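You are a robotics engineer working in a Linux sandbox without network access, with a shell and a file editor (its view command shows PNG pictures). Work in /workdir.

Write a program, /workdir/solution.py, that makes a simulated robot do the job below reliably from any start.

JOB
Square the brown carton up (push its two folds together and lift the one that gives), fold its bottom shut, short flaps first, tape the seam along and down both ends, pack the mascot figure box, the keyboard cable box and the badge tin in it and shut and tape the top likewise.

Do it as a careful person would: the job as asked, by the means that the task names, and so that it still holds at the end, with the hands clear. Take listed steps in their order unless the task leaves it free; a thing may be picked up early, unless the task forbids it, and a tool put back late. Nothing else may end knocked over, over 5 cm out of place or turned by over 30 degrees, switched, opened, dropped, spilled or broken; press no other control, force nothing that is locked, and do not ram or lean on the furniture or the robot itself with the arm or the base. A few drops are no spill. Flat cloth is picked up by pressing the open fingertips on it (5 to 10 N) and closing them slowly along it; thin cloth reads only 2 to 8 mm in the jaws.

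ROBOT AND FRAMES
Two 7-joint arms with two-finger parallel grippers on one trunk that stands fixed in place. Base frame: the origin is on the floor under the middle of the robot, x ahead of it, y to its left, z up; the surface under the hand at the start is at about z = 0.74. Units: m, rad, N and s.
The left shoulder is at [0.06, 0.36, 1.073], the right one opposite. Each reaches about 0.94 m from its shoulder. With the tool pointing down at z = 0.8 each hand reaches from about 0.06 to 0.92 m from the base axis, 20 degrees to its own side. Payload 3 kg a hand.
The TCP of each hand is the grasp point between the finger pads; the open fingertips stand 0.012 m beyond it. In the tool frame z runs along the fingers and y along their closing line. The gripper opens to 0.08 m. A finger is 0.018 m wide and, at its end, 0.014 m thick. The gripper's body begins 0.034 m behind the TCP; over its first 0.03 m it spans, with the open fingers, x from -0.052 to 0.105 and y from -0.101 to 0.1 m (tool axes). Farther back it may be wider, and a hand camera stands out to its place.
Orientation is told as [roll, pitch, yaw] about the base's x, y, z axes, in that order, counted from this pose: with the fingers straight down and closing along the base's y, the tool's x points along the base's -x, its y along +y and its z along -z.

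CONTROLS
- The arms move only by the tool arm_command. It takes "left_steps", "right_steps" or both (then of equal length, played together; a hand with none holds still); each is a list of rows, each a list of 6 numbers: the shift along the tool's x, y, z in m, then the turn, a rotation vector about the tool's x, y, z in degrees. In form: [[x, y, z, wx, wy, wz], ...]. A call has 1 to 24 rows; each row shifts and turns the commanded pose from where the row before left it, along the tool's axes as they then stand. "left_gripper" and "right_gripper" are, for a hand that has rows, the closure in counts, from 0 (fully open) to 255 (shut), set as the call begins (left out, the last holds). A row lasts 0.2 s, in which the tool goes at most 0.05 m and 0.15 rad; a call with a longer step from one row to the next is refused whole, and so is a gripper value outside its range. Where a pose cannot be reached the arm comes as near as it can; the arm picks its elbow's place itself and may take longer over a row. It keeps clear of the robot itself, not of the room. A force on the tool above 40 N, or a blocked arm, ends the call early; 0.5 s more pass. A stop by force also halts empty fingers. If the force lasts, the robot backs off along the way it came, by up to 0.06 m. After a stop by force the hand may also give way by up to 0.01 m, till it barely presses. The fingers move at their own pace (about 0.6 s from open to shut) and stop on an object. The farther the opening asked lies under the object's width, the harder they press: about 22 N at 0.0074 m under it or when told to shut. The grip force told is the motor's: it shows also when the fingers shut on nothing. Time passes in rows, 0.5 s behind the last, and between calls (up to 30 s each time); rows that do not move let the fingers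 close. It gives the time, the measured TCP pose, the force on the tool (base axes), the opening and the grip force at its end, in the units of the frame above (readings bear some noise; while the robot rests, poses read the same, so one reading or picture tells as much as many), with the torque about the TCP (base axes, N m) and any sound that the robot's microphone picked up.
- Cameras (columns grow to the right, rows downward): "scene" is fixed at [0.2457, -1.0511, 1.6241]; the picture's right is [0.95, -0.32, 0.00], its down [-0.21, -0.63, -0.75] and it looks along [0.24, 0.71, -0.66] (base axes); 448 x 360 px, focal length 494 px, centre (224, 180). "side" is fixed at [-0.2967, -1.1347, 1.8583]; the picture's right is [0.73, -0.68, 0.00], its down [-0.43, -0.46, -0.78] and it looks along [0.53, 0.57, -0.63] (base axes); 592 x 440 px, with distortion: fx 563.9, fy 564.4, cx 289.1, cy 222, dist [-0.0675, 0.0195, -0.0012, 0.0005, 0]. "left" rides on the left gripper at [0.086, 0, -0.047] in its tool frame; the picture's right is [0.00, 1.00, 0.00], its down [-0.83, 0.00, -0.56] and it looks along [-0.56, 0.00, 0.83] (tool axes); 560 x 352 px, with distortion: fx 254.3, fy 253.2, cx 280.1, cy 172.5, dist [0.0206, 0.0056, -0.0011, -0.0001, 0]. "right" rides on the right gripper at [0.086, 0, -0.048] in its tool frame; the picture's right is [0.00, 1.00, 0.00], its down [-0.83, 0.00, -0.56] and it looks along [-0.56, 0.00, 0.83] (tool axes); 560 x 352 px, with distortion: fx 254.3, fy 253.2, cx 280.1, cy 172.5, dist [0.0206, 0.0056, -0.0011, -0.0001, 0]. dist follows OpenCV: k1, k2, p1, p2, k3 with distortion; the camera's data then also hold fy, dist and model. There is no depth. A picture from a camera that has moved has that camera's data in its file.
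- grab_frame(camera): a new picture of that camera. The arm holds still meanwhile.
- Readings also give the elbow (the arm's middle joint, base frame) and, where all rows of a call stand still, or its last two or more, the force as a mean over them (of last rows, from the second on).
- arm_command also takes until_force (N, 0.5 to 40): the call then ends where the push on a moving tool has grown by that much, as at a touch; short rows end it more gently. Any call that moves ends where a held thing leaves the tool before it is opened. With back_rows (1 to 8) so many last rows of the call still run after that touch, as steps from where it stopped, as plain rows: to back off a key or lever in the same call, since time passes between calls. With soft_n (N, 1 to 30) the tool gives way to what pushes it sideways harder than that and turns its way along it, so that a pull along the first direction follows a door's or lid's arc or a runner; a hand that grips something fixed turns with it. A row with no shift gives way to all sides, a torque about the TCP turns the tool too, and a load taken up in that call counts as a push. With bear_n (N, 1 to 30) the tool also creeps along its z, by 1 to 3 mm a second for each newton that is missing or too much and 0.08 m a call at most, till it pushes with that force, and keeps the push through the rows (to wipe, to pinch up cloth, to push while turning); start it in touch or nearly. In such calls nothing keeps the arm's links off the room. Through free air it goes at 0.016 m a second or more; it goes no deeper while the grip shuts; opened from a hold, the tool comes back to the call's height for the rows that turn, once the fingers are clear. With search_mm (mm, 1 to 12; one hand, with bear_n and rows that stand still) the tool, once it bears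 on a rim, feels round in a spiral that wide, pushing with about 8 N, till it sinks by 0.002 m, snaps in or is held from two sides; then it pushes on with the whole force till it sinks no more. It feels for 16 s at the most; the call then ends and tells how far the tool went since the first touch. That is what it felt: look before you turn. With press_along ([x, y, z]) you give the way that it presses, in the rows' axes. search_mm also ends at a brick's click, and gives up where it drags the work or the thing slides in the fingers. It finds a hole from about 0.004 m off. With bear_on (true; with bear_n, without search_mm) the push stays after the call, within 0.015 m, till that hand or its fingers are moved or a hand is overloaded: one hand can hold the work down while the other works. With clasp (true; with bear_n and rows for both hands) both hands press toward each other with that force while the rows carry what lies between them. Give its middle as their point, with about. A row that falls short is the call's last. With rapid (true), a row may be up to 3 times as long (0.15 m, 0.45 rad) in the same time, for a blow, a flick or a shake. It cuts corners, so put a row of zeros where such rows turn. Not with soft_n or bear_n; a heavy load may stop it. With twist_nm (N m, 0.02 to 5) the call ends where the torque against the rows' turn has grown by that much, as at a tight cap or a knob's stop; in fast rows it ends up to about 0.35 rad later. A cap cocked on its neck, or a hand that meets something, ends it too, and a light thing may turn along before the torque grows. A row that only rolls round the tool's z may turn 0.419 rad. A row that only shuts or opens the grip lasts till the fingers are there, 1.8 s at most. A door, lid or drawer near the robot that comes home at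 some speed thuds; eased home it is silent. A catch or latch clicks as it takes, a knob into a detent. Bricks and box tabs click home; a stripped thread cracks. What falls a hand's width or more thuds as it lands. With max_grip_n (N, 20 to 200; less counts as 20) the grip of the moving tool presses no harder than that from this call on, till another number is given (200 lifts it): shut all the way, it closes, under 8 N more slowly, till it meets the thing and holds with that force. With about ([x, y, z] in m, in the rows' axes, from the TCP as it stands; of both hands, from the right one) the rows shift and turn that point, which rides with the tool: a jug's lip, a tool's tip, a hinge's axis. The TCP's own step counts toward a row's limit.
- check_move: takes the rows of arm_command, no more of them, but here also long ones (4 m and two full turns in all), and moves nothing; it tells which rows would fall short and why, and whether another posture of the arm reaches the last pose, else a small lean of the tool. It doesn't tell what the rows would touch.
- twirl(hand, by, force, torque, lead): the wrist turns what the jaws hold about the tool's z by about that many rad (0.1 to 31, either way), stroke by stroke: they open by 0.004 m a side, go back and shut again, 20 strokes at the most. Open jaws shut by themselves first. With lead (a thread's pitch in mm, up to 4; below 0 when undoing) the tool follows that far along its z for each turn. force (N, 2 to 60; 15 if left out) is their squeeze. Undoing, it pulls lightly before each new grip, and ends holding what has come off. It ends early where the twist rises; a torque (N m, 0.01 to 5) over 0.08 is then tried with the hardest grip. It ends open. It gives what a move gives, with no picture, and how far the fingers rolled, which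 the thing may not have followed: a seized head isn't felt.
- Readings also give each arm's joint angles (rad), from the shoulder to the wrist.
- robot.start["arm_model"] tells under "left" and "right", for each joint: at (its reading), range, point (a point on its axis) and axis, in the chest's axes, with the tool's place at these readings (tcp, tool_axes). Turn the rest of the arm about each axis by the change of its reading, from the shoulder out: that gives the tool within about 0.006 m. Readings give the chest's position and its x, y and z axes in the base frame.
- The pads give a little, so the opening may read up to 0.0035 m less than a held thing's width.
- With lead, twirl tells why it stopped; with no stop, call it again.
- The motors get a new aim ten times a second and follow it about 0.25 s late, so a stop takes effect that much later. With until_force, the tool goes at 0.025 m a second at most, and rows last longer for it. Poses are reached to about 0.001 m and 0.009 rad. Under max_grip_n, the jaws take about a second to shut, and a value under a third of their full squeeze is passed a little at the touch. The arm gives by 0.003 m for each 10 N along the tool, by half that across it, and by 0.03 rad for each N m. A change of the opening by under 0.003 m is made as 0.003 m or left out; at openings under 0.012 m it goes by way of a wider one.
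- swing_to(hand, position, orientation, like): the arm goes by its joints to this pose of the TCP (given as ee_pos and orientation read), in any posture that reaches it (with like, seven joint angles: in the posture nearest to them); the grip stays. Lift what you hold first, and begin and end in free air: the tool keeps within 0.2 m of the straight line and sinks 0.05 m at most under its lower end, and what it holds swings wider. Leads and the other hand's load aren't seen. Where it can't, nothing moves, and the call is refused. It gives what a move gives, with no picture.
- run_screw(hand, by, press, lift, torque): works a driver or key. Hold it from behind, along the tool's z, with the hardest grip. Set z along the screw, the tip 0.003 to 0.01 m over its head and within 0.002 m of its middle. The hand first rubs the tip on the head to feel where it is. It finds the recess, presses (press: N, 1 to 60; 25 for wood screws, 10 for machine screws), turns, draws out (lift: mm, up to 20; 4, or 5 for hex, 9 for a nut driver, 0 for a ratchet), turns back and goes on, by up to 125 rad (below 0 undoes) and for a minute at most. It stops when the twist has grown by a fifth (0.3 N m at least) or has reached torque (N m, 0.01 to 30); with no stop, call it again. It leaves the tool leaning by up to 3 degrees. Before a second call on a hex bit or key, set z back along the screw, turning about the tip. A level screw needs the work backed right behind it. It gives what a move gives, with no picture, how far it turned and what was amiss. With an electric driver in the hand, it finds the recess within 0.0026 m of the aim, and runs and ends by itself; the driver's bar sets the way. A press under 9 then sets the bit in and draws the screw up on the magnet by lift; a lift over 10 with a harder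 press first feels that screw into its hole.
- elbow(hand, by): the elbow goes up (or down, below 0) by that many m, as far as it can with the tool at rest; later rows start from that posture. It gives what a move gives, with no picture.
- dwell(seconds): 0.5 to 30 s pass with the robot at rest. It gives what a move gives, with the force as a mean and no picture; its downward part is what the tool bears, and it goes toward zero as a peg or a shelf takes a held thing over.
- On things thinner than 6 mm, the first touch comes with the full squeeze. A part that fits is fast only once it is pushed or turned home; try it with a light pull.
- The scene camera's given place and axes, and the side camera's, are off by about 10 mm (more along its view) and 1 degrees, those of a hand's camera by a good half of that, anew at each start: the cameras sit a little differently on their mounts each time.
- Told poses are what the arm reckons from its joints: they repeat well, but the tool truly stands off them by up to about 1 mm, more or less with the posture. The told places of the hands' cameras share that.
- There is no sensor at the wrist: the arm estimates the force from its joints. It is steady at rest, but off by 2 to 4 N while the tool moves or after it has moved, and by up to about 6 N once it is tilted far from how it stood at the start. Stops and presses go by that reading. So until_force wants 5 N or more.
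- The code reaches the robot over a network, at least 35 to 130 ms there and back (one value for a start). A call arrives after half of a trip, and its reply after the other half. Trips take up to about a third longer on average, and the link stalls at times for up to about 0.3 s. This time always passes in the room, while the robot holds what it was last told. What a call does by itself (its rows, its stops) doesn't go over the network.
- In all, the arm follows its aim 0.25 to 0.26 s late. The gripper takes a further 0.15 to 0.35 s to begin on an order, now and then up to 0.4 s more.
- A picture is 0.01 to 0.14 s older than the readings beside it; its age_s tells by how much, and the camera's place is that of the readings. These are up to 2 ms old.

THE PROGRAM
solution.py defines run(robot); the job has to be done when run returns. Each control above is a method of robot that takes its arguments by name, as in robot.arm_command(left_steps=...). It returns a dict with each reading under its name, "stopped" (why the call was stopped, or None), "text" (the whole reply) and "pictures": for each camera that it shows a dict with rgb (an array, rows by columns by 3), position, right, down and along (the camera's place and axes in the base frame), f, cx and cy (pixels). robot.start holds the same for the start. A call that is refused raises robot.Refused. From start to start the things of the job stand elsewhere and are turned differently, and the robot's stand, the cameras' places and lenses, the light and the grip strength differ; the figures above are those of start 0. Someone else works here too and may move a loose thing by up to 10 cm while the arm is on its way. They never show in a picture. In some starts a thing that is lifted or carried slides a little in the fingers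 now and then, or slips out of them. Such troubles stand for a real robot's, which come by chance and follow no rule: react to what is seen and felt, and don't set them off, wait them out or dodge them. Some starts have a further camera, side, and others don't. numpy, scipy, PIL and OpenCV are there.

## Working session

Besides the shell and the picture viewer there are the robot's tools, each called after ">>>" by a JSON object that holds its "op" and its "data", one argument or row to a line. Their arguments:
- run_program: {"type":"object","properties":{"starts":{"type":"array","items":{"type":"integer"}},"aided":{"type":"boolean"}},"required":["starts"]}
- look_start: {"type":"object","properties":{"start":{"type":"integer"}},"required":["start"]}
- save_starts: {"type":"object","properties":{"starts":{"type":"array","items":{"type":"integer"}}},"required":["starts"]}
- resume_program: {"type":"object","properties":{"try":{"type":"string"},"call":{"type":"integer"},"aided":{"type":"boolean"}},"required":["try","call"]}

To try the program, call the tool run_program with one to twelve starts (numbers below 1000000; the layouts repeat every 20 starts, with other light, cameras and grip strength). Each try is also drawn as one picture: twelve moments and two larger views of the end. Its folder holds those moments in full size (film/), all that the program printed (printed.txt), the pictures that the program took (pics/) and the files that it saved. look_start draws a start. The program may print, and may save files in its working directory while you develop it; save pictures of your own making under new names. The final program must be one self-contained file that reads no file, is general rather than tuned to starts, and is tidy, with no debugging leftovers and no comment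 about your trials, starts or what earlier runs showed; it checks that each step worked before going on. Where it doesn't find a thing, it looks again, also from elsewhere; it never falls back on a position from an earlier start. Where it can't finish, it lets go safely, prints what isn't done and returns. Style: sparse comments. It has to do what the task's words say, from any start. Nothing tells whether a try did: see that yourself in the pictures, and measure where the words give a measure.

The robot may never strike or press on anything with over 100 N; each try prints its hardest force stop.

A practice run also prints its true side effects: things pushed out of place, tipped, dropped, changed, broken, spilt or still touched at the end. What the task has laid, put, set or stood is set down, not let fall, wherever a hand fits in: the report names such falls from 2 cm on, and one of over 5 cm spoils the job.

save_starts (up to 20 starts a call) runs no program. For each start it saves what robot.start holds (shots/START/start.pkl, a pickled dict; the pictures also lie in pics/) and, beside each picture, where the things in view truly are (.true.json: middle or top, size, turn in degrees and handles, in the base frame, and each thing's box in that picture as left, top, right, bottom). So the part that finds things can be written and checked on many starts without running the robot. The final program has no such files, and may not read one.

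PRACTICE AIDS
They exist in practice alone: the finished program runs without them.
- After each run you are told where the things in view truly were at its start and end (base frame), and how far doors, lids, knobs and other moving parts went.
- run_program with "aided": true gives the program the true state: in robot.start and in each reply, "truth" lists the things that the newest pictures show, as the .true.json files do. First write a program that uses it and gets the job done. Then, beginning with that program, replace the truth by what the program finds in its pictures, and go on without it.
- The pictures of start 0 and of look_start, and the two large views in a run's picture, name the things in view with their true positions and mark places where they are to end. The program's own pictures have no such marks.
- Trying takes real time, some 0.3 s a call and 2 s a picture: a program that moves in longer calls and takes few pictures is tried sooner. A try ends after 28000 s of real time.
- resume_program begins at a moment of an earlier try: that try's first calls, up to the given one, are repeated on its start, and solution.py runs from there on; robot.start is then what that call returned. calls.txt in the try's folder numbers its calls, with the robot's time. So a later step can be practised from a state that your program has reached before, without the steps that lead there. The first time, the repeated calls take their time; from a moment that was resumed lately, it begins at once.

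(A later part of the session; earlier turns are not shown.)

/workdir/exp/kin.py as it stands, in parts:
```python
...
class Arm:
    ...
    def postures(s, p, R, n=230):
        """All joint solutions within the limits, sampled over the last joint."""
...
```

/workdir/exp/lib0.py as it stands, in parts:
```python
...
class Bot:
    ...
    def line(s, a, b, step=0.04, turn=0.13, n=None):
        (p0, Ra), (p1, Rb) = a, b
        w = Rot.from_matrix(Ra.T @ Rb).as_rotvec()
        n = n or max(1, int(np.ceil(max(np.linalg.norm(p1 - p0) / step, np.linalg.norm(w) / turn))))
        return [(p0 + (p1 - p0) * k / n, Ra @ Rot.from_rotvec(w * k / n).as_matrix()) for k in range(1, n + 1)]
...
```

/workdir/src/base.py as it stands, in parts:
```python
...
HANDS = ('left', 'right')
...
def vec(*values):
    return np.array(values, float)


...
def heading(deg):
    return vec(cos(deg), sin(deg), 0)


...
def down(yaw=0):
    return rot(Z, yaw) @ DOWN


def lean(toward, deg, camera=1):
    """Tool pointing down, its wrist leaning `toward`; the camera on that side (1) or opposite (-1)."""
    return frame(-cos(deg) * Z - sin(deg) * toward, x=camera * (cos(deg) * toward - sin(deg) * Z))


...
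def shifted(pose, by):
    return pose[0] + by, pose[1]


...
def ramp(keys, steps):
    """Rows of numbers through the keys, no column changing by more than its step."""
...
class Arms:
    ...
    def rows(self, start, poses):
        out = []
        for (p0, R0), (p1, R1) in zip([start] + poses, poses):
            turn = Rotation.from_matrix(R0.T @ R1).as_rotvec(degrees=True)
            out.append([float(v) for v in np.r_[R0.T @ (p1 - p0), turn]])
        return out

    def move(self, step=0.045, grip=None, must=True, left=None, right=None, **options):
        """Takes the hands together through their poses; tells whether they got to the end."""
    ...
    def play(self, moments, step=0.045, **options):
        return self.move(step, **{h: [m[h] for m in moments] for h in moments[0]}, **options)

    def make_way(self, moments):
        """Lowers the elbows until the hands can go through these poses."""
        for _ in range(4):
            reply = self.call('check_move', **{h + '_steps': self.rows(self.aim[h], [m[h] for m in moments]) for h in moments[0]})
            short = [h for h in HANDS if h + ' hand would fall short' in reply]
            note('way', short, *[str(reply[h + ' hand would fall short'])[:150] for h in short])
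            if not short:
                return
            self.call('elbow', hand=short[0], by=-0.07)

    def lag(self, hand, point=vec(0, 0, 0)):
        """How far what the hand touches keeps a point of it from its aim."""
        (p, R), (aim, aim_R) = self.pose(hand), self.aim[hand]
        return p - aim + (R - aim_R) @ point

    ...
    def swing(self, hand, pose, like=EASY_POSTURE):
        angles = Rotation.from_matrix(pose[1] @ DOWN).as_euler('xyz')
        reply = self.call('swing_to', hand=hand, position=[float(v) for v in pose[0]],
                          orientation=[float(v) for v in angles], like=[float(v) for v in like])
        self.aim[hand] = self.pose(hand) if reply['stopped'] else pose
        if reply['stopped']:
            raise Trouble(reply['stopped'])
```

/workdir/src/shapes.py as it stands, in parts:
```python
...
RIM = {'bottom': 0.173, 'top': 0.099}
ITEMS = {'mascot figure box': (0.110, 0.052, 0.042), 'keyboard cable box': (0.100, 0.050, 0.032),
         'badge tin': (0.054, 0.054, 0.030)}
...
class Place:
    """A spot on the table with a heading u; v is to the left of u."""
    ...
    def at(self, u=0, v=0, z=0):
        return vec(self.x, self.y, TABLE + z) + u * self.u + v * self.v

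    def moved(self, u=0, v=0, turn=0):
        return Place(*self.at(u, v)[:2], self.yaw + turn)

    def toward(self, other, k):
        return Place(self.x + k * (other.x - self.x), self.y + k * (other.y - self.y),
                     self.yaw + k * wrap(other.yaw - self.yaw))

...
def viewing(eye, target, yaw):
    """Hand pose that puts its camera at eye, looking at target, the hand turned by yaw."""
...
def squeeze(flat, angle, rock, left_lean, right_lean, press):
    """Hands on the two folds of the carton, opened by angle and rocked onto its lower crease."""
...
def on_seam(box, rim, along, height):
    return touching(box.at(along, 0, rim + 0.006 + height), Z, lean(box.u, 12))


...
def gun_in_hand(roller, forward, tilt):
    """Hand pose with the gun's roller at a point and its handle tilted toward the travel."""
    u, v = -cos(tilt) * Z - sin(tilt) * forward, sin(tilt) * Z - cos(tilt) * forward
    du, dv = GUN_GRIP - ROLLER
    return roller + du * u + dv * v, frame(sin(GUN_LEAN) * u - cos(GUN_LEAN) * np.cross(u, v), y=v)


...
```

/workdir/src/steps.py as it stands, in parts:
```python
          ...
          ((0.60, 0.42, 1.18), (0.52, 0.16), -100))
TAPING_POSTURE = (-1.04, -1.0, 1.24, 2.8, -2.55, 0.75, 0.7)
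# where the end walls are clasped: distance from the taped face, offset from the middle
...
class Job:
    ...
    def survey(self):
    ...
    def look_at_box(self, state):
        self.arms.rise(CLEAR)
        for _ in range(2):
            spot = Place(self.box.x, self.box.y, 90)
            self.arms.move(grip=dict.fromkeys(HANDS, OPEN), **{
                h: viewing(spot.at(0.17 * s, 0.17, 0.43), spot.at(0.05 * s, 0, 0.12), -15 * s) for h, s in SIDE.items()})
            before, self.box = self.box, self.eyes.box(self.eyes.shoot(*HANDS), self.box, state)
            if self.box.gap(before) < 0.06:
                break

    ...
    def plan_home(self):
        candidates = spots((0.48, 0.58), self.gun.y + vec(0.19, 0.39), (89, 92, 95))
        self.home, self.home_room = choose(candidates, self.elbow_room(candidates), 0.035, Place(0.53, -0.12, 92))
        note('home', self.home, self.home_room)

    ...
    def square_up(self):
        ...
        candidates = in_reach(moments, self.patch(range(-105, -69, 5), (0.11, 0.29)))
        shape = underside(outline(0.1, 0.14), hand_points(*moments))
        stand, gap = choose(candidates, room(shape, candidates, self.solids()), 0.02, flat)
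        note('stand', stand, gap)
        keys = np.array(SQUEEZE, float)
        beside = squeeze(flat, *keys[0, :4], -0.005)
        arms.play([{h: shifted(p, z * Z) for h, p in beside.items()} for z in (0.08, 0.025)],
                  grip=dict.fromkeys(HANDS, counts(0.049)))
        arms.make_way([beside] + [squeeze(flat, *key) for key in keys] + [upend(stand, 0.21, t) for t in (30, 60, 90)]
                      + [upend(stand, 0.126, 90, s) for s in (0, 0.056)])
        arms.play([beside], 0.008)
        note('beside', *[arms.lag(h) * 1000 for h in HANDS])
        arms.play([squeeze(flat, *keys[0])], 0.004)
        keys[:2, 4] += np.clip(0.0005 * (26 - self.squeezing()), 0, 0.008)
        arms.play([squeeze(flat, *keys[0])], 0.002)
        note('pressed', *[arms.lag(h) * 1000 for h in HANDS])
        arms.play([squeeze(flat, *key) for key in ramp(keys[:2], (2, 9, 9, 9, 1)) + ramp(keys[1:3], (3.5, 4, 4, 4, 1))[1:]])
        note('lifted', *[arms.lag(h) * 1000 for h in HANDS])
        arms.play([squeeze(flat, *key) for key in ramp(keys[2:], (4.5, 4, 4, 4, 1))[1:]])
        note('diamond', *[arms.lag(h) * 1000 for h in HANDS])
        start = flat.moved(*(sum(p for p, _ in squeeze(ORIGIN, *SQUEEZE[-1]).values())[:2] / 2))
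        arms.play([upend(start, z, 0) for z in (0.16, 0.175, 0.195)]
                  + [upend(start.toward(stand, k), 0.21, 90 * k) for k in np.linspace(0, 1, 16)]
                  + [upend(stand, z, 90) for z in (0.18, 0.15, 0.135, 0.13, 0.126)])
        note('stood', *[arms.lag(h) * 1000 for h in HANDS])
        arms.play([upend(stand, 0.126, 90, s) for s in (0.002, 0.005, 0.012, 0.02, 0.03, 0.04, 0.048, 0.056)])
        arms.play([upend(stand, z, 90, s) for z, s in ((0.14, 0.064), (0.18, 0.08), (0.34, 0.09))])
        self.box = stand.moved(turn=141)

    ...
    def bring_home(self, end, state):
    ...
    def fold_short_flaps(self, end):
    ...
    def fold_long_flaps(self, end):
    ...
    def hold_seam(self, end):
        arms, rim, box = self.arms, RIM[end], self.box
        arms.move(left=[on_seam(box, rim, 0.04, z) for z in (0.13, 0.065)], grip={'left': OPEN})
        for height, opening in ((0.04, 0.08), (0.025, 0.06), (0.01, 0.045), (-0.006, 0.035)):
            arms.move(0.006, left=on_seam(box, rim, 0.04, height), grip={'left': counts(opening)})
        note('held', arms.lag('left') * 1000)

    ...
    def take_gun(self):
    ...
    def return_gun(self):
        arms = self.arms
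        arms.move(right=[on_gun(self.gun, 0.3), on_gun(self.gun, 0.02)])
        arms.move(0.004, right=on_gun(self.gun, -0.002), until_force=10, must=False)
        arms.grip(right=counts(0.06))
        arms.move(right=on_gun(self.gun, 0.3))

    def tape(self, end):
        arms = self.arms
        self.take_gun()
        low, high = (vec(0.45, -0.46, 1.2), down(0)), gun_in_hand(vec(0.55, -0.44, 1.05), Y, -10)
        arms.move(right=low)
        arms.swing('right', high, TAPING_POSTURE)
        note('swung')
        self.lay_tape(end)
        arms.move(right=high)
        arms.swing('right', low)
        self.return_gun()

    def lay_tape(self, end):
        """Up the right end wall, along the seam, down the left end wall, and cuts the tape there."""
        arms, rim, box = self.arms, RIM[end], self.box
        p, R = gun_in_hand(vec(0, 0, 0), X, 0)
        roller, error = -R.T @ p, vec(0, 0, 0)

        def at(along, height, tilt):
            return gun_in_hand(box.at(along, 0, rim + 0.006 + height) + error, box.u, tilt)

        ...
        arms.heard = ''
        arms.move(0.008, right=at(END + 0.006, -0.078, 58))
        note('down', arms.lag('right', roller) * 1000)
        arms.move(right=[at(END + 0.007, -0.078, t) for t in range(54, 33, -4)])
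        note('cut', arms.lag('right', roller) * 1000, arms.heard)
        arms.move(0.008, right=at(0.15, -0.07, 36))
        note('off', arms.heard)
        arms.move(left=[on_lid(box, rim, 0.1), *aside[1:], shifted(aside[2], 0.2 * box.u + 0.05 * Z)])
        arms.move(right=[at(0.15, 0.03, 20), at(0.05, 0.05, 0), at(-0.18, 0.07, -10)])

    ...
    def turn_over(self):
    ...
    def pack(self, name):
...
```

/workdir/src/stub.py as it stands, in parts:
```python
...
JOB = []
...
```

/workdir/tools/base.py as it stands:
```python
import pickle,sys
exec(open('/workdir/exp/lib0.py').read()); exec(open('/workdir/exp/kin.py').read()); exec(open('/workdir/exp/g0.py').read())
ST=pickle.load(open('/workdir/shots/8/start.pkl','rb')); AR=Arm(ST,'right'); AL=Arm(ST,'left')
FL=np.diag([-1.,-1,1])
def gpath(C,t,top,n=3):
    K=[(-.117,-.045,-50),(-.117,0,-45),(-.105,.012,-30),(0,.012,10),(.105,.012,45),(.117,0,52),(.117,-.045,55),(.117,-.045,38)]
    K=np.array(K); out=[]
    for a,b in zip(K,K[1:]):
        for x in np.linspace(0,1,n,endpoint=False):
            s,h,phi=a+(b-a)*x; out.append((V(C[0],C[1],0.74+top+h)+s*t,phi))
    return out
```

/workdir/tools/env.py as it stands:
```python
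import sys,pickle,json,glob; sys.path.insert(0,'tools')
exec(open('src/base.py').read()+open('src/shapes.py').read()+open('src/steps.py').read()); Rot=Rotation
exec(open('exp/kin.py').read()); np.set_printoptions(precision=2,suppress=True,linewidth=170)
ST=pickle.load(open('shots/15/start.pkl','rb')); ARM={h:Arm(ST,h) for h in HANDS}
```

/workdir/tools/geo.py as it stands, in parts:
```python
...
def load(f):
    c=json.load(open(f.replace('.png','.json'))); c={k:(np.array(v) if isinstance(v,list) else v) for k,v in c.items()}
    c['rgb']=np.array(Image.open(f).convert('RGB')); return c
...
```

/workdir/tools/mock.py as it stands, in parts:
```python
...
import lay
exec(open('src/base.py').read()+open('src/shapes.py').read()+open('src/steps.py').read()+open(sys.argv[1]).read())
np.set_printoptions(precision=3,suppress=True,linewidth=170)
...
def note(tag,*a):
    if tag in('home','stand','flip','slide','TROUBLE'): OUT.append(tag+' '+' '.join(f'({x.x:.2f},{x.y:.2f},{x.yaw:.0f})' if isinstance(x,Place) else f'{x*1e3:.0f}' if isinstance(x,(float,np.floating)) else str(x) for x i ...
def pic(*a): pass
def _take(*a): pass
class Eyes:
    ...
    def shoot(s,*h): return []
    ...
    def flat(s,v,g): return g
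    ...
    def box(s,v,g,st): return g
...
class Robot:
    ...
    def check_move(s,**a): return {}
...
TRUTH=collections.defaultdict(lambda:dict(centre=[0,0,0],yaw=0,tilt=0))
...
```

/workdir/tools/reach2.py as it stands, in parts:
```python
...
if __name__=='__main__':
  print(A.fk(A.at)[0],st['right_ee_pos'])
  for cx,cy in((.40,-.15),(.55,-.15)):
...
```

```bash
cd /workdir; python3 - <<'E'
b=open('src/base.py').read()
i=b.index('    def make_way'); j=b.index('    def lag(')
b=b[:i]+b[j:]
b+='''
    def untwist(self):
        for h in HANDS:
            if (np.abs(self.now[h + '_joint angles'][:5:2]) > (0.8, 1.2, 1.5)).any():
                self.swing(h, self.aim[h])
'''
open('src/base.py','w').write(b)
t=open('src/steps.py').read()
i=t.index('        arms.make_way('); j=t.index('        arms.play([beside], 0.008)')
t=t[:i]+t[j:]
t=t.replace('''        arms.play([squeeze(flat, *key) for key in ramp(keys[2:], (4.5, 4, 4, 4, 1))[1:]])
''','''        turned = flat.moved(0.03, 0, min(-92 - flat.yaw, 0)).moved(-0.03)
        arms.play([squeeze(flat.toward(turned, np.clip((key[1] - 25) / 25 + (key[0] > 128), 0, 1)), *key)
                   for key in ramp(keys[2:], (4.5, 4, 4, 4, 1))[1:]])
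''').replace("start = flat.moved(*(sum(","start = turned.moved(*(sum(")
t=t.replace('''            before, self.box = self.box, self.eyes.box(self.eyes.shoot(*HANDS), self.box, state)
''','''            self.arms.untwist()
            before, self.box = self.box, self.eyes.box(self.eyes.shoot(*HANDS), self.box, state)
''')
i=t.index('    def tape(self'); j=t.index('    def lay_tape')
t=t[:i]+'''    def tape(self, end):
        arms = self.arms
        self.take_gun()
        level, upright = (vec(0.45, -0.42, 1.25), down(0)), gun_in_hand(vec(0.52, -0.28, 1.1), heading(70), -10)
        arms.move(left=viewing(self.box.at(0.25, 0.12, 0.4), self.box.at(0.05, 0, 0.12), -30), right=level)
        arms.swing('right', upright, TAPING_POSTURE)
        note('swung')
        arms.move(right=gun_in_hand(self.box.at(-0.18, 0, 0.32), self.box.u, -10))
        self.box = self.eyes.box(self.eyes.shoot('left'), self.box, (end, 'ajar'))
        self.hold_seam(end)
        self.lay_tape(end)
        arms.move(right=upright)
        arms.swing('right', level)
        self.return_gun()

'''+t[j:]
t=t.replace("TAPING_POSTURE = (-1.04, -1.0, 1.24, 2.8, -2.55, 0.75, 0.7)","TAPING_POSTURE = (-0.6, -1.0, 0.6, 2.65, -2.4, 0.45, 0)")
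t=t.replace("at(0.05, 0.05, 0), at(-0.18, 0.07, -10)])","at(0.05, 0.06, 0)])")
open('src/steps.py','w').write(t)
E
cat > exp/m2.py <<'E'
import pickle, base64
def prepare(J, end):
    J.bring_home(end, (end, 'open')); J.fold_short_flaps(end); J.look_at_box((end, 'shorts')); note('box', J.box)
    J.fold_long_flaps(end); J.look_at_box((end, 'ajar')); note('box', J.box)
def taping(J, end):
    J.tape(end); J.look_at_box((end, 'shut')); note('box', J.box); pic(J.arms, 'scene')
def packing(J, name):
    J.arms.move(right=viewing(J.box.at(-0.24, 0.17, 0.43), J.box.at(-0.05, 0, 0.12), 15)); J.pack(name)
STAGES = [('survey', lambda J: (J.survey(), J.plan_home())), ('square', lambda J: J.square_up()), ('foldB', lambda J: prepare(J, 'bottom')),
          ('tapeB', lambda J: taping(J, 'bottom')), ('flip', lambda J: J.turn_over()), ('home', lambda J: J.bring_home('top', ('top', 'open'))),
          *[(n[:4], lambda J, n=n: packing(J, n)) for n in ITEMS], ('foldT', lambda J: prepare(J, 'top')), ('tapeT', lambda J: taping(J, 'top'))]
def freeze(x):
    if isinstance(x, Place): return ('PLACE', x.x, x.y, x.yaw)
    if isinstance(x, dict): return {k: freeze(v) for k, v in x.items() if k not in ('arms', 'eyes')}
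    return type(x)(map(freeze, x)) if type(x) in (list, tuple) else x
def thaw(x):
    if type(x) is tuple and len(x) == 4 and isinstance(x[0], str) and x[0] == 'PLACE': return Place(*x[1:])
    if isinstance(x, dict): return {k: thaw(v) for k, v in x.items()}
    return type(x)(map(thaw, x)) if type(x) in (list, tuple) else x
def run(robot):
    J = Job(robot); JOB.append(J); A = J.arms; names = [n for n, _ in STAGES]; first, last = 0, len(names)
    if 'RESUME' in globals():
        name, A.n, A.aim, job, eyes, truth, _take.k = thaw(pickle.loads(base64.b64decode(RESUME)))
        J.__dict__.update(job); J.eyes.__dict__.update(eyes); TRUTH.update(truth); first = names.index(name)
        if UNTIL: last = names.index(UNTIL) + 1
    else: _take(robot.start); A.n = 0
    try:
        for name, stage in STAGES[first:last]:
            if 'MOCK' not in globals(): pickle.dump(freeze((name, A.n, A.aim, J.__dict__, J.eyes.__dict__, TRUTH, _take.k)), open(f'state_{name}.pkl', 'wb'))
            stage(J)
    except (Trouble, robot.Refused) as e:
        note('TROUBLE', e); print('TROUBLE', e); pic(A, 'scene', 'side')
E
cat > tools/res.sh <<'E'
#!/bin/bash
# res.sh RUN STAGE [UNTIL]: appends the saved state to solution.py, prints the call to resume from
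python3 - "$@" <<'P'
import sys,glob,pickle,base64
f=sorted(glob.glob(f'runs/{sys.argv[1]}*/state_{sys.argv[2]}.pkl'))[-1]; b=open(f,'rb').read()
open('solution.py','a').write(f"\nRESUME = {base64.b64encode(b)!r}\nUNTIL = {(sys.argv[3:] or [None])[0]!r}\n"); print(f.split('/')[1], 'call', pickle.loads(b)[1])
P
E
chmod +x tools/res.sh; python3 tools/mock.py exp/m2.py 15; ./mk.sh src/base.py src/shapes.py src/dev.py src/stub.py src/steps.py exp/m2.py
```

```text
15 483s home (0.52,-0.23,92) 39 slide (0.38,-0.24,-51) slide (0.37,-0.24,-75) slide (0.37,-0.23,-75) stand (0.36,-0.22,-100) 20 flip (0.50,-0.17,92) 18 flip (0.61,-0.18,77) 18 | slide=3r:roll square_up=6r:roll
```

>>> {"op": "run_program", "data": {
  "starts": [15,1],
  "aided": true
}}

```text
start 15: the program ran to its end; ended at 173 s after 104 calls; force stops 0; side effects: prize tape gun is still touched; picture: runs/056_start15/film.png
truly, at the start (base frame, m): brown carton middle [0.398, -0.161, 0.742], turned -6.0 degrees; mascot figure box middle [0.406, 0.229, 0.767], turned 11.0 degrees; brown carton inside top [0.393, -0.206, 0.818], turned -6.0 degrees; keyboard cable box middle [0.419, 0.135, 0.762], turned 7.0 degrees; badge tin middle [0.431, 0.04, 0.761], turned 7.0 degrees; red tape gun middle [0.43, -0.49, 0.769], turned -1.0 degrees; field recorder middle [0.78, 0.185, 0.77], turned -90.0 degrees; blue lead middle [0.634, 0.295, 0.743]; brown carton back bottom flap middle [0.538, -0.266, 0.751], turned to 0.0 degrees (shut 90.0, open 0.0); purple lead middle [0.555, 0.295, 0.743]; headphone amp middle [0.78, 0.315, 0.777], turned -90.0 degrees; prize board middle [0.419, 0.135, 0.743], turned 7.0 degrees; brown carton front bottom flap middle [0.389, -0.25, 0.742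], turned to 0.0 degrees (shut 90.0, open 0.0); carton leaflet middle [0.776, -0.274, 0.873], turned -106.0 degrees; brown carton back wall middle [0.547, -0.178, 0.751], turned to 178.0 degrees (shut 90.0, open 0.0); brown carton left bottom flap middle [0.359, -0.243, 0.748], turned to 0.0 degrees (shut 90.0, open 0.0)
truly, at the end (base frame, m): brown carton middle [0.449, -0.251, 0.866], turned -87.0 degrees; mascot figure box middle [0.407, 0.229, 0.767], turned 12.0 degrees; brown carton inside top [0.526, -0.247, 0.911], turned -87.0 degrees; keyboard cable box middle [0.42, 0.135, 0.762], turned 8.0 degrees; badge tin middle [0.434, 0.041, 0.761], turned 8.0 degrees; red tape gun middle [0.499, -0.402, 1.262], turned 0.0 degrees; brown carton left bottom flap middle [0.523, -0.179, 0.916], turned to 85.2 degrees (shut 90.0, open 0.0); brown carton front bottom flap middle [0.469, -0.25, 0.95], turned to 31.0 degrees (shut 90.0, open 0.0); brown carton left wall middle [0.521, -0.141, 0.866], turned to 89.9 degrees (shut 90.0, open 0.0); brown carton back bottom flap middle [0.581, -0.245, 0.948], turned to 34.8 degrees (shut 90.0, open 0.0); brown carton right bottom flap middle [0.529, -0.316, 0.916], turned to 85.3 degrees (shut 90.0, open 0.0); brown carton back wall middle [0.603, -0.244, 0.866], turned to 90.1 degrees (shut 90.0, open 0.0); brown carton left top flap middle [0.521, -0.141, 0.782], turned to 0.2 degrees (shut 90.0, open 0.0); brown carton front top flap middle [0.45, -0.251, 0.778], turned to 0.6 degrees (shut 90.0, open 0.0); brown carton right wall middle [0.531, -0.354, 0.866], turned to 89.9 degrees (shut 90.0, open 0.0); brown carton back top flap middle [0.603, -0.244, 0.778], turned to 0.3 degrees (shut 90.0, open 0.0)
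truly, parts that move: brown carton back bottom flap turns from 90 (shut) to 0 (open) degrees: 0 at the start, 0 to 65.4 on the way, 34.8 at the end; brown carton front bottom flap turns from 90 (shut) to 0 (open) degrees: 0 at the start, -2 to 65.5 on the way, 31 at the end; brown carton back wall turns from 90 (shut) to 0 (open) degrees: 178 at the start, 45 to 178 on the way, 90.1 at the end; brown carton left bottom flap turns from 90 (shut) to 0 (open) degrees: 0 at the start, 0 to 121.8 on the way, 85.2 at the end; brown carton back top flap turns from 90 (shut) to 0 (open) degrees: 0 at the start, 0 to 1.3 on the way, 0.3 at the end; brown carton front top flap turns from 90 (shut) to 0 (open) degrees: 0 at the start, 0 to 0.9 on the way, 0.6 at the end; brown carton left top flap turns from 90 (shut) to 0 (open) degrees: 0 at the start, 0 to 0.4 on the way, 0.2 at the end; brown carton right bottom flap turns from 90 (shut) to 0 (open) degrees: -0 at the start, -0.1 to 123.5 on the way, 85.3 at the end
TROUBLE it found no way there; nothing moved

start 1: the program ran to its end; ended at 127 s after 78 calls; force stops 0; side effects: prize tape gun is still touched; picture: runs/056_start1/film.png
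truly, at the start (base frame, m): brown carton middle [0.544, -0.041, 0.742], turned -106.0 degrees; mascot figure box middle [0.609, 0.194, 0.767], turned 95.0 degrees; brown carton inside top [0.501, -0.029, 0.818], turned -106.0 degrees; keyboard cable box middle [0.704, 0.196, 0.762], turned 91.0 degrees; badge tin middle [0.799, 0.198, 0.761], turned 91.0 degrees; brown carton back wall middle [0.503, -0.185, 0.751], turned to 178.0 degrees (shut 90.0, open 0.0); brown carton right wall middle [0.494, -0.214, 0.744], turned to 2.0 degrees (shut 90.0, open 0.0); brown carton back top flap middle [0.588, -0.21, 0.751], turned to 0.0 degrees (shut 90.0, open 0.0); brown carton back bottom flap middle [0.417, -0.161, 0.751], turned to 0.0 degrees (shut 90.0, open 0.0); brown carton right top flap middle [0.576, -0.238, 0.744], turned to -0.0 degrees (shut 90.0, open 0.0); brown carton right bottom flap middle [0.413, -0.191, 0.744], turned to -0.0 degrees (shut 90.0, open 0.0); brown carton left wall middle [0.552, -0.012, 0.748], turned to 2.0 degrees (shut 90.0, open 0.0); brown carton front top flap middle [0.629, -0.066, 0.742], turned to 0.0 degrees (shut 90.0, open 0.0); brown carton front bottom flap middle [0.458, -0.017, 0.742], turned to 0.0 degrees (shut 90.0, open 0.0); brown carton left top flap middle [0.634, -0.036, 0.748], turned to 0.0 degrees (shut 90.0, open 0.0); brown carton left bottom flap middle [0.47, 0.011, 0.748], turned to 0.0 degrees (shut 90.0, open 0.0)
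truly, at the end (base frame, m): brown carton middle [0.446, -0.127, 0.866], turned -88.0 degrees; mascot figure box middle [0.609, 0.194, 0.767], turned 95.0 degrees; brown carton inside top [0.523, -0.124, 0.911], turned -88.0 degrees; keyboard cable box middle [0.704, 0.196, 0.762], turned 91.0 degrees; badge tin middle [0.799, 0.198, 0.761], turned 91.0 degrees; red tape gun middle [0.503, -0.402, 1.242], turned 0.0 degrees; brown carton left bottom flap middle [0.52, -0.056, 0.917], turned to 85.0 degrees (shut 90.0, open 0.0); brown carton front bottom flap middle [0.466, -0.127, 0.95], turned to 30.3 degrees (shut 90.0, open 0.0); brown carton left wall middle [0.519, -0.018, 0.866], turned to 89.6 degrees (shut 90.0, open 0.0); brown carton back bottom flap middle [0.578, -0.123, 0.948], turned to 35.4 degrees (shut 90.0, open 0.0); brown carton right bottom flap middle [0.526, -0.193, 0.916], turned to 85.7 degrees (shut 90.0, open 0.0); brown carton back wall middle [0.6, -0.122, 0.866], turned to 90.4 degrees (shut 90.0, open 0.0); brown carton left top flap middle [0.519, -0.018, 0.782], turned to 0.0 degrees (shut 90.0, open 0.0); brown carton front top flap middle [0.447, -0.127, 0.778], turned to 0.7 degrees (shut 90.0, open 0.0); brown carton right wall middle [0.528, -0.231, 0.866], turned to 89.6 degrees (shut 90.0, open 0.0); brown carton back top flap middle [0.599, -0.122, 0.778], turned to 0.7 degrees (shut 90.0, open 0.0)
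truly, parts that move: brown carton back wall turns from 90 (shut) to 0 (open) degrees: 178 at the start, 45 to 178 on the way, 90.4 at the end; brown carton right wall turns from 90 (shut) to 0 (open) degrees: 2 at the start, 2 to 135 on the way, 89.6 at the end; brown carton back top flap turns from 90 (shut) to 0 (open) degrees: 0 at the start, 0 to 1.2 on the way, 0.7 at the end; brown carton back bottom flap turns from 90 (shut) to 0 (open) degrees: 0 at the start, 0 to 65.4 on the way, 35.4 at the end; brown carton right top flap turns from 90 (shut) to 0 (open) degrees: -0 at the start, -0 to -0 on the way, -0 at the end; brown carton right bottom flap turns from 90 (shut) to 0 (open) degrees: -0 at the start, -0 to 128.3 on the way, 85.7 at the end; brown carton left wall turns from 90 (shut) to 0 (open) degrees: 2 at the start, 2 to 135 on the way, 89.6 at the end; brown carton front top flap turns from 90 (shut) to 0 (open) degrees: 0 at the start, 0 to 1 on the way, 0.7 at the end
TROUBLE it found no way there; nothing moved
```

```bash
cd /workdir; cat > exp/t1.py <<'E'
def run(robot):
    import re
    J = Job(robot); JOB.append(J); A = J.arms; _take(robot.start)
    Q = lambda t: print(t, vec(*A.now['right_joint angles']).round(1), vec(*A.now['right_elbow']).round(2))
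    Q('start')
    for p in [(vec(.48,-.46,1.15), down(60)), (vec(.52,-.48,1.18), lean(heading(125),45,-1)), (vec(.54,-.46,1.22), lean(heading(135),80,-1)), gun_in_hand(vec(.54,-.36,1.04),heading(70),-10), gun_in_hand(vec(.54,-.36,1.04),Y,-10)]:
        ok = A.move(right=p, must=False); Q(ok)
    K=[(-.18,.14,-10),(-.18,.07,-10),(-.155,0,-25),(-.14,-.055,-46),(-.114,0,-46),(-.105,.007,-26),(-.07,.007,-12),(.04,.007,20),(.095,.007,45),(.115,0,58),(.115,-.078,58),(.115,-.078,34),(.15,-.07,36),(.15,.03,20),(.05,.06,0)]
    A.move(left=(vec(.45,.45,1.2),down(-40)))
    for psi in (88,92,97):
        for cx in (.48,.52,.58):
            out=[]
            for cy in (-.25,-.18,-.12,-.06):
                r=''
                for top in (.179,.105):
                    b=Place(cx,cy,psi)
                    o=robot.check_move(right_steps=A.rows(A.aim['right'],[gun_in_hand(b.at(s,0,top+h),b.u,f) for s,h,f in K]))
                    k=[x for x in o if 'fall short' in x]
                    if not k: r+='..'
                    else:
                        s=str(o[k[0]]); m=re.search(r'\d+',s); r+='0123456789abcdefg'[int(m.group())]+('B' if 'body' in s or 'itself' in s else 'j')
                out.append(r)
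            print(psi,cx,*out)
E
./mk.sh src/base.py src/shapes.py src/dev.py src/stub.py src/steps.py exp/t1.py; tail -5 runs/056_start1/calls.txt
```

```text
73 121.9 s arm_command
74 123.9 s arm_command
75 126.3 s arm_command
76 126.5 s grab_frame
77 126.6 s grab_frame
```

>>> {"op": "resume_program", "data": {
  "try": "056_start1",
  "call": 75,
  "aided": true
}}

```text
start 1: the program ran to its end; ended at 147 s after 78 calls; force stops 0; side effects: prize tape gun is still touched; picture: runs/057_start1/film.png
truly, at the start (base frame, m): brown carton middle [0.544, -0.041, 0.742], turned -106.0 degrees; mascot figure box middle [0.609, 0.194, 0.767], turned 95.0 degrees; brown carton inside top [0.501, -0.029, 0.818], turned -106.0 degrees; keyboard cable box middle [0.704, 0.196, 0.762], turned 91.0 degrees; badge tin middle [0.799, 0.198, 0.761], turned 91.0 degrees; brown carton back wall middle [0.503, -0.185, 0.751], turned to 178.0 degrees (shut 90.0, open 0.0); brown carton right wall middle [0.494, -0.214, 0.744], turned to 2.0 degrees (shut 90.0, open 0.0); brown carton back top flap middle [0.588, -0.21, 0.751], turned to 0.0 degrees (shut 90.0, open 0.0); brown carton back bottom flap middle [0.417, -0.161, 0.751], turned to 0.0 degrees (shut 90.0, open 0.0); brown carton right top flap middle [0.576, -0.238, 0.744], turned to -0.0 degrees (shut 90.0, open 0.0); brown carton right bottom flap middle [0.413, -0.191, 0.744], turned to -0.0 degrees (shut 90.0, open 0.0); brown carton left wall middle [0.552, -0.012, 0.748], turned to 2.0 degrees (shut 90.0, open 0.0); brown carton front top flap middle [0.629, -0.066, 0.742], turned to 0.0 degrees (shut 90.0, open 0.0); brown carton front bottom flap middle [0.458, -0.017,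 0.742], turned to 0.0 degrees (shut 90.0, open 0.0); brown carton left top flap middle [0.634, -0.036, 0.748], turned to 0.0 degrees (shut 90.0, open 0.0); brown carton left bottom flap middle [0.47, 0.011, 0.748], turned to 0.0 degrees (shut 90.0, open 0.0)
truly, at the end (base frame, m): brown carton middle [0.446, -0.127, 0.866], turned -88.0 degrees; mascot figure box middle [0.609, 0.194, 0.767], turned 95.0 degrees; keyboard cable box middle [0.704, 0.196, 0.762], turned 91.0 degrees; badge tin middle [0.799, 0.198, 0.761], turned 91.0 degrees; red tape gun middle [0.557, -0.442, 1.186], turned -2.0 degrees; brown carton right bottom flap middle [0.526, -0.193, 0.916], turned to 85.7 degrees (shut 90.0, open 0.0); brown carton right wall middle [0.528, -0.231, 0.866], turned to 89.6 degrees (shut 90.0, open 0.0); brown carton front bottom flap middle [0.466, -0.127, 0.95], turned to 30.3 degrees (shut 90.0, open 0.0); brown carton back bottom flap middle [0.578, -0.123, 0.948], turned to 35.4 degrees (shut 90.0, open 0.0)
truly, parts that move: brown carton back wall turns from 90 (shut) to 0 (open) degrees: 178 at the start, 45 to 178 on the way, 90.4 at the end; brown carton right wall turns from 90 (shut) to 0 (open) degrees: 2 at the start, 2 to 135 on the way, 89.6 at the end; brown carton back top flap turns from 90 (shut) to 0 (open) degrees: 0 at the start, 0 to 1.2 on the way, 0.7 at the end; brown carton back bottom flap turns from 90 (shut) to 0 (open) degrees: 0 at the start, 0 to 65.4 on the way, 35.4 at the end; brown carton right top flap turns from 90 (shut) to 0 (open) degrees: -0 at the start, -0 to -0 on the way, -0 at the end; brown carton right bottom flap turns from 90 (shut) to 0 (open) degrees: -0 at the start, -0 to 128.3 on the way, 85.7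 at the end; brown carton left wall turns from 90 (shut) to 0 (open) degrees: 2 at the start, 2 to 135 on the way, 89.6 at the end; brown carton front top flap turns from 90 (shut) to 0 (open) degrees: 0 at the start, 0 to 1 on the way, 0.7 at the end
start [-0.5 -0.5  0.2  2.1  0.1  1.5 -0.3] [-0.01 -0.3   1.39]
True [-0.3 -0.4  0.1  2.3  0.   1.3 -1.3] [ 0.01 -0.34  1.4 ]
True [-0.3 -0.5  0.1  2.5 -0.8  0.7 -1.9] [-0.02 -0.33  1.39]
True [-0.6 -0.6  0.4  2.6 -1.7  0.4 -1. ] [-0.02 -0.26  1.37]
True [-0.3 -0.7  0.3  2.8 -2.7  0.8 -0. ] [-0.07 -0.29  1.37]
False [ 0.1 -0.7 -0.1  2.8 -2.9  0.9 -0.2] [-0.07 -0.38  1.37]
88 0.48 1j1j 1j1j 1j1j 4B3B
88 0.52 1j1j 1j1j 1j1j ....
88 0.58 1j1j 1j1j 1j1j ....
92 0.48 1j1j 1j1j 1j1j 2j1j
92 0.52 1j1j 1j1j 1j1j 1j1j
92 0.58 1j1j 1j1j 1j1j 1j1j
97 0.48 1j1j 1j1j 1j1j 1j1j
97 0.52 1j1j 1j1j 1j1j 1j1j
97 0.58 1j1j 1j1j 1j1j 1j1j
```

```bash
cd /workdir; cat > /tmp/t.py <<'E'
exec(open('tools/env.py').read())
a=ARM['right']
K=[(-.17,.05,-20),(-.155,0,-25),(-.14,-.055,-46),(-.114,0,-46),(-.105,.007,-26),(-.07,.007,-12),(.04,.007,20),(.095,.007,45),(.115,0,58),(.115,-.078,58),(.115,-.078,34)]
for cx,cy,psi in ((.52,-.12,92),(.52,-.23,92),(.52,-.23,84),(.57,-.23,84),(.57,-.23,76)):
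  for top in (.179,):
    b=Place(cx,cy,psi); print(cx,cy,psi)
    for k in (K[0],K[2],K[5],K[7],K[9]):
        pose=gun_in_hand(b.at(k[0],0,top+k[1]),b.u,k[2]); a.lo[4],a.hi[4]=-3.1415,3.1415
        q=a.postures(*pose,n=120); q=q[(np.abs(q[:,4])>1.5)&(q[:,1]<0)]; q[:,4]=q[:,4]%(2*np.pi)-2*np.pi
        q=q[np.argsort(q[:,2])]
        print('  ',k,' '.join(f'{x[2]:.1f}:{x[4]:.2f}/{x[3]:.1f}' for x in q[np.linspace(0,len(q)-1,7).astype(int)]))
E
python3 /tmp/t.py
```

```text
0.52 -0.12 92
   (-0.17, 0.05, -20) -1.5:-3.36/2.8 -1.3:-3.34/2.8 -1.0:-3.25/2.9 -0.0:-3.14/2.9 0.9:-3.03/2.9 1.3:-2.95/2.8 1.5:-2.92/2.8
   (-0.14, -0.055, -46) -2.6:-3.10/2.9 -1.9:-3.22/2.9 -1.8:-3.62/2.9 -1.8:-3.40/2.9 1.8:-2.60/2.8 1.9:-2.92/2.9 2.3:-3.03/2.9
   (-0.07, 0.007, -12) -1.7:-3.54/2.9 -1.4:-3.29/2.9 -1.0:-3.00/2.9 0.2:-2.75/2.9 1.2:-2.61/2.8 1.4:-2.61/2.8 1.6:-2.74/2.7
   (0.095, 0.007, 45) -2.8:-2.41/2.3 -1.7:-2.92/2.4 -1.6:-3.29/2.4 1.4:-2.26/2.0 1.5:-2.10/2.1 1.7:-2.11/2.2 2.5:-2.33/2.3
   (0.115, -0.078, 58) -2.8:-2.47/2.2 -2.4:-2.62/2.2 -1.8:-3.52/2.2 1.7:-1.81/2.0 1.9:-1.95/2.0 2.2:-2.08/2.1 2.7:-2.27/2.1
0.52 -0.23 92
   (-0.17, 0.05, -20) -1.5:-3.39/2.7 -1.4:-3.53/2.7 -1.1:-3.59/2.7 -0.5:-3.54/2.8 0.9:-3.36/2.8 1.3:-3.13/2.9 1.6:-2.89/2.8
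   (-0.14, -0.055, -46) -2.6:-3.48/2.8 -1.9:-3.88/2.6 -1.8:-3.90/2.7 -1.8:-3.85/2.7 1.9:-3.07/2.8 1.9:-2.64/2.8 2.2:-3.34/2.8
   (-0.07, 0.007, -12) -1.6:-3.50/2.8 -1.4:-3.46/2.9 -1.0:-3.33/2.9 -0.1:-3.15/2.9 1.0:-2.97/2.9 1.4:-2.83/2.9 1.6:-2.78/2.8
   (0.095, 0.007, 45) -1.7:-3.48/2.6 -1.6:-3.11/2.6 -1.5:-2.75/2.6 1.4:-2.48/2.5 1.5:-2.48/2.4 1.5:-2.58/2.3 1.5:-2.74/2.3
   (0.115, -0.078, 58) -2.8:-2.57/2.4 -1.9:-3.07/2.5 -1.9:-3.38/2.5 1.7:-2.21/2.2 1.8:-2.17/2.3 2.0:-2.25/2.4 2.8:-2.46/2.4
0.52 -0.23 84
   (-0.17, 0.05, -20) -1.5:-3.36/2.8 -1.3:-3.42/2.9 -0.9:-3.41/2.9 -0.2:-3.33/2.9 0.8:-3.19/2.9 1.2:-3.05/2.9 1.5:-2.92/2.9
   (-0.14, -0.055, -46) -2.7:-3.28/2.9 -1.9:-3.87/2.8 -1.8:-3.74/2.9 -1.8:-3.50/2.9 1.8:-2.82/2.9 1.9:-2.59/2.9 2.4:-3.24/2.9
   (-0.07, 0.007, -12) -1.7:-3.52/2.9 -1.4:-3.35/3.0 -0.9:-3.13/3.0 0.1:-2.90/3.0 1.0:-2.75/2.9 1.4:-2.70/2.9 1.6:-2.76/2.8
   (0.095, 0.007, 45) -1.9:-2.46/2.5 -1.6:-2.60/2.5 -1.6:-2.99/2.6 1.5:-2.51/2.2 1.5:-2.24/2.3 1.6:-2.18/2.4 2.3:-2.39/2.5
   (0.115, -0.078, 58) -2.7:-2.48/2.3 -1.9:-3.11/2.4 -1.9:-3.35/2.4 1.7:-1.94/2.1 1.8:-1.97/2.2 2.1:-2.11/2.2 2.7:-2.31/2.3
0.57 -0.23 84
   (-0.17, 0.05, -20) -1.5:-3.37/2.7 -1.4:-3.40/2.7 -1.1:-3.37/2.8 -0.1:-3.27/2.8 0.9:-3.14/2.8 1.3:-3.00/2.8 1.5:-2.91/2.8
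   (-0.14, -0.055, -46) -2.7:-3.24/2.8 -1.9:-3.47/2.8 -1.9:-3.56/2.8 -1.9:-3.68/2.7 1.9:-2.61/2.7 1.9:-2.52/2.7 2.5:-3.13/2.8
   (-0.07, 0.007, -12) -1.6:-3.51/2.8 -1.5:-3.35/2.8 -1.1:-3.13/2.8 0.1:-2.92/2.8 1.2:-2.76/2.8 1.4:-2.70/2.7 1.6:-2.76/2.7
   (0.095, 0.007, 45) -2.1:-2.57/2.4 -1.7:-2.91/2.4 -1.6:-3.27/2.4 1.5:-2.51/2.1 1.5:-2.30/2.2 1.7:-2.25/2.2 2.5:-2.44/2.3
   (0.115, -0.078, 58) -2.8:-2.55/2.2 -2.0:-3.09/2.3 -1.9:-3.37/2.3 1.6:-2.02/2.0 1.8:-2.04/2.1 2.1:-2.16/2.1 2.8:-2.38/2.2
0.57 -0.23 76
   (-0.17, 0.05, -20) -1.5:-3.37/2.9 -1.3:-3.29/2.9 -0.9:-3.16/2.9 0.1:-3.03/2.9 0.9:-2.94/2.9 1.3:-2.90/2.8 1.5:-2.92/2.8
   (-0.14, -0.055, -46) -2.8:-3.00/2.9 -1.9:-3.76/2.8 -1.8:-3.53/2.9 -1.8:-3.31/2.9 1.8:-2.78/2.9 1.9:-2.85/2.9 2.5:-2.96/2.9
   (-0.07, 0.007, -12) -1.7:-3.54/2.9 -1.4:-3.24/2.9 -1.0:-2.91/2.9 0.4:-2.65/2.9 1.2:-2.52/2.8 1.4:-2.56/2.7 1.6:-2.72/2.7
   (0.095, 0.007, 45) -2.7:-2.39/2.3 -1.8:-2.80/2.3 -1.7:-3.13/2.3 1.4:-2.13/2.0 1.5:-1.97/2.1 1.7:-2.03/2.1 2.7:-2.31/2.2
   (0.115, -0.078, 58) -2.7:-2.46/2.1 -2.0:-3.04/2.1 -1.9:-3.25/2.1 -1.8:-3.40/2.1 1.9:-1.83/2.0 2.2:-2.02/2.0 2.8:-2.25/2.1
```

```bash
cd /workdir; python3 - <<'E'
t=open('src/steps.py').read()
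i=t.index('    def tape(self'); j=t.index('    def lay_tape')
t=t[:i]+'''    def tape(self, end):
        arms = self.arms
        self.take_gun()
        self.raise_gun()
        self.box = self.eyes.box(self.eyes.shoot('left'), self.box, (end, 'ajar'))
        self.hold_seam(end)
        self.lay_tape(end)
        self.lower_gun()
        self.return_gun()

    def raise_gun(self):
        arms = self.arms
        arms.move(left=viewing(self.box.at(0.3, 0.05, 0.4), self.box.at(0.05, 0, 0.12), -40), right=RAISING[0])
        arms.move(right=RAISING[1:])
        arms.swing('right', RAISING[-1], TAPING_POSTURE)
        note('swung')
        arms.move(right=gun_in_hand(self.box.at(-0.13, 0, 0.3), self.box.u, -10))
        note('ready')

    def lower_gun(self):
        self.arms.move(right=RAISING[::-1])
        note('lowered')
        self.arms.untwist()

'''+t[j:]
t=t.replace("TAPING_POSTURE = (-0.6, -1.0, 0.6, 2.65, -2.4, 0.45, 0)","""RAISING = [(vec(0.48, -0.46, 1.15), down(60)), (vec(0.52, -0.46, 1.18), lean(heading(125), 45, -1)),
           (vec(0.54, -0.42, 1.22), lean(heading(135), 80, -1)), gun_in_hand(vec(0.54, -0.3, 1.04), heading(70), -10)]
TAPING_POSTURE = (-1.1, -1.3, 1.2, 2.8, -2.6, 0.5, 0.8)""")
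open('src/steps.py','w').write(t)
import pickle
for s in (1,6,11,14): print(s, pickle.load(open(f'shots/{s}/start.pkl','rb'))['right_ee_pos'])
E
cat > exp/t2.py <<'E'
_lag=Arms.lag
Arms.lag=lambda s,h,p=None: _lag(s,h) if p is None else vec(0,0,.003)+.004*np.sign((s.aim[h][0]-JOB[0].box.at())@JOB[0].box.u)*JOB[0].box.u
def run(robot):
    J = Job(robot); JOB.append(J); A = J.arms; _take(robot.start)
    k = int(np.argmin([abs(robot.start['right_ee_pos'][0] - x) for x in IDS]))
    y = (-.24, -.19, -.14, -.09)[k]
    for x, psi, end in ((.51, 92, 'bottom'), (.51, 92, 'top'), (.57, 86, 'bottom'), (.57, 92, 'top')):
        J.box = Place(x, y, psi); note('TRY', J.box, end); r = 'ok'
        try:
            A.swing('left', (vec(.45, .3, 1.15), down(-30))); A.swing('right', (vec(.5, -.45, 1.15), down(0)))
            J.raise_gun(); A.move(left=on_seam(J.box, RIM[end], 0.04, 0)); J.lay_tape(end); J.lower_gun()
        except (Trouble, robot.Refused) as e:
            import traceback
            r = [f.lineno and f.line[:60] for f in traceback.extract_tb(e.__traceback__)][1:3], str(e)[:5], [str(v)[:110] for k, v in A.now.items() if 'reach' in k]; note('FAIL')
            try:
                A.move(left=(A.aim['left'][0] + .25 * Z + .2 * Y, down(-40)), must=False); A.move(right=shifted(A.aim['right'], .15 * Z), must=False); A.move(right=RAISING[::-1], must=False)
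            except Exception: pass
        note('RESULT', J.box, end, r)
E
python3 -c "
import pickle
print('IDS =',[pickle.load(open(f'shots/{s}/start.pkl','rb'))['right_ee_pos'][0] for s in (1,6,11,14)])" >> exp/t2.py; ./mk.sh src/base.py src/shapes.py src/dev.py src/stub.py src/steps.py exp/t2.py
```

```text
1 [0.518, -0.1519, 0.9927]
6 [0.509, -0.2574, 1.0256]
11 [0.5746, -0.2685, 1.0817]
14 [0.4788, -0.2847, 0.9973]
```

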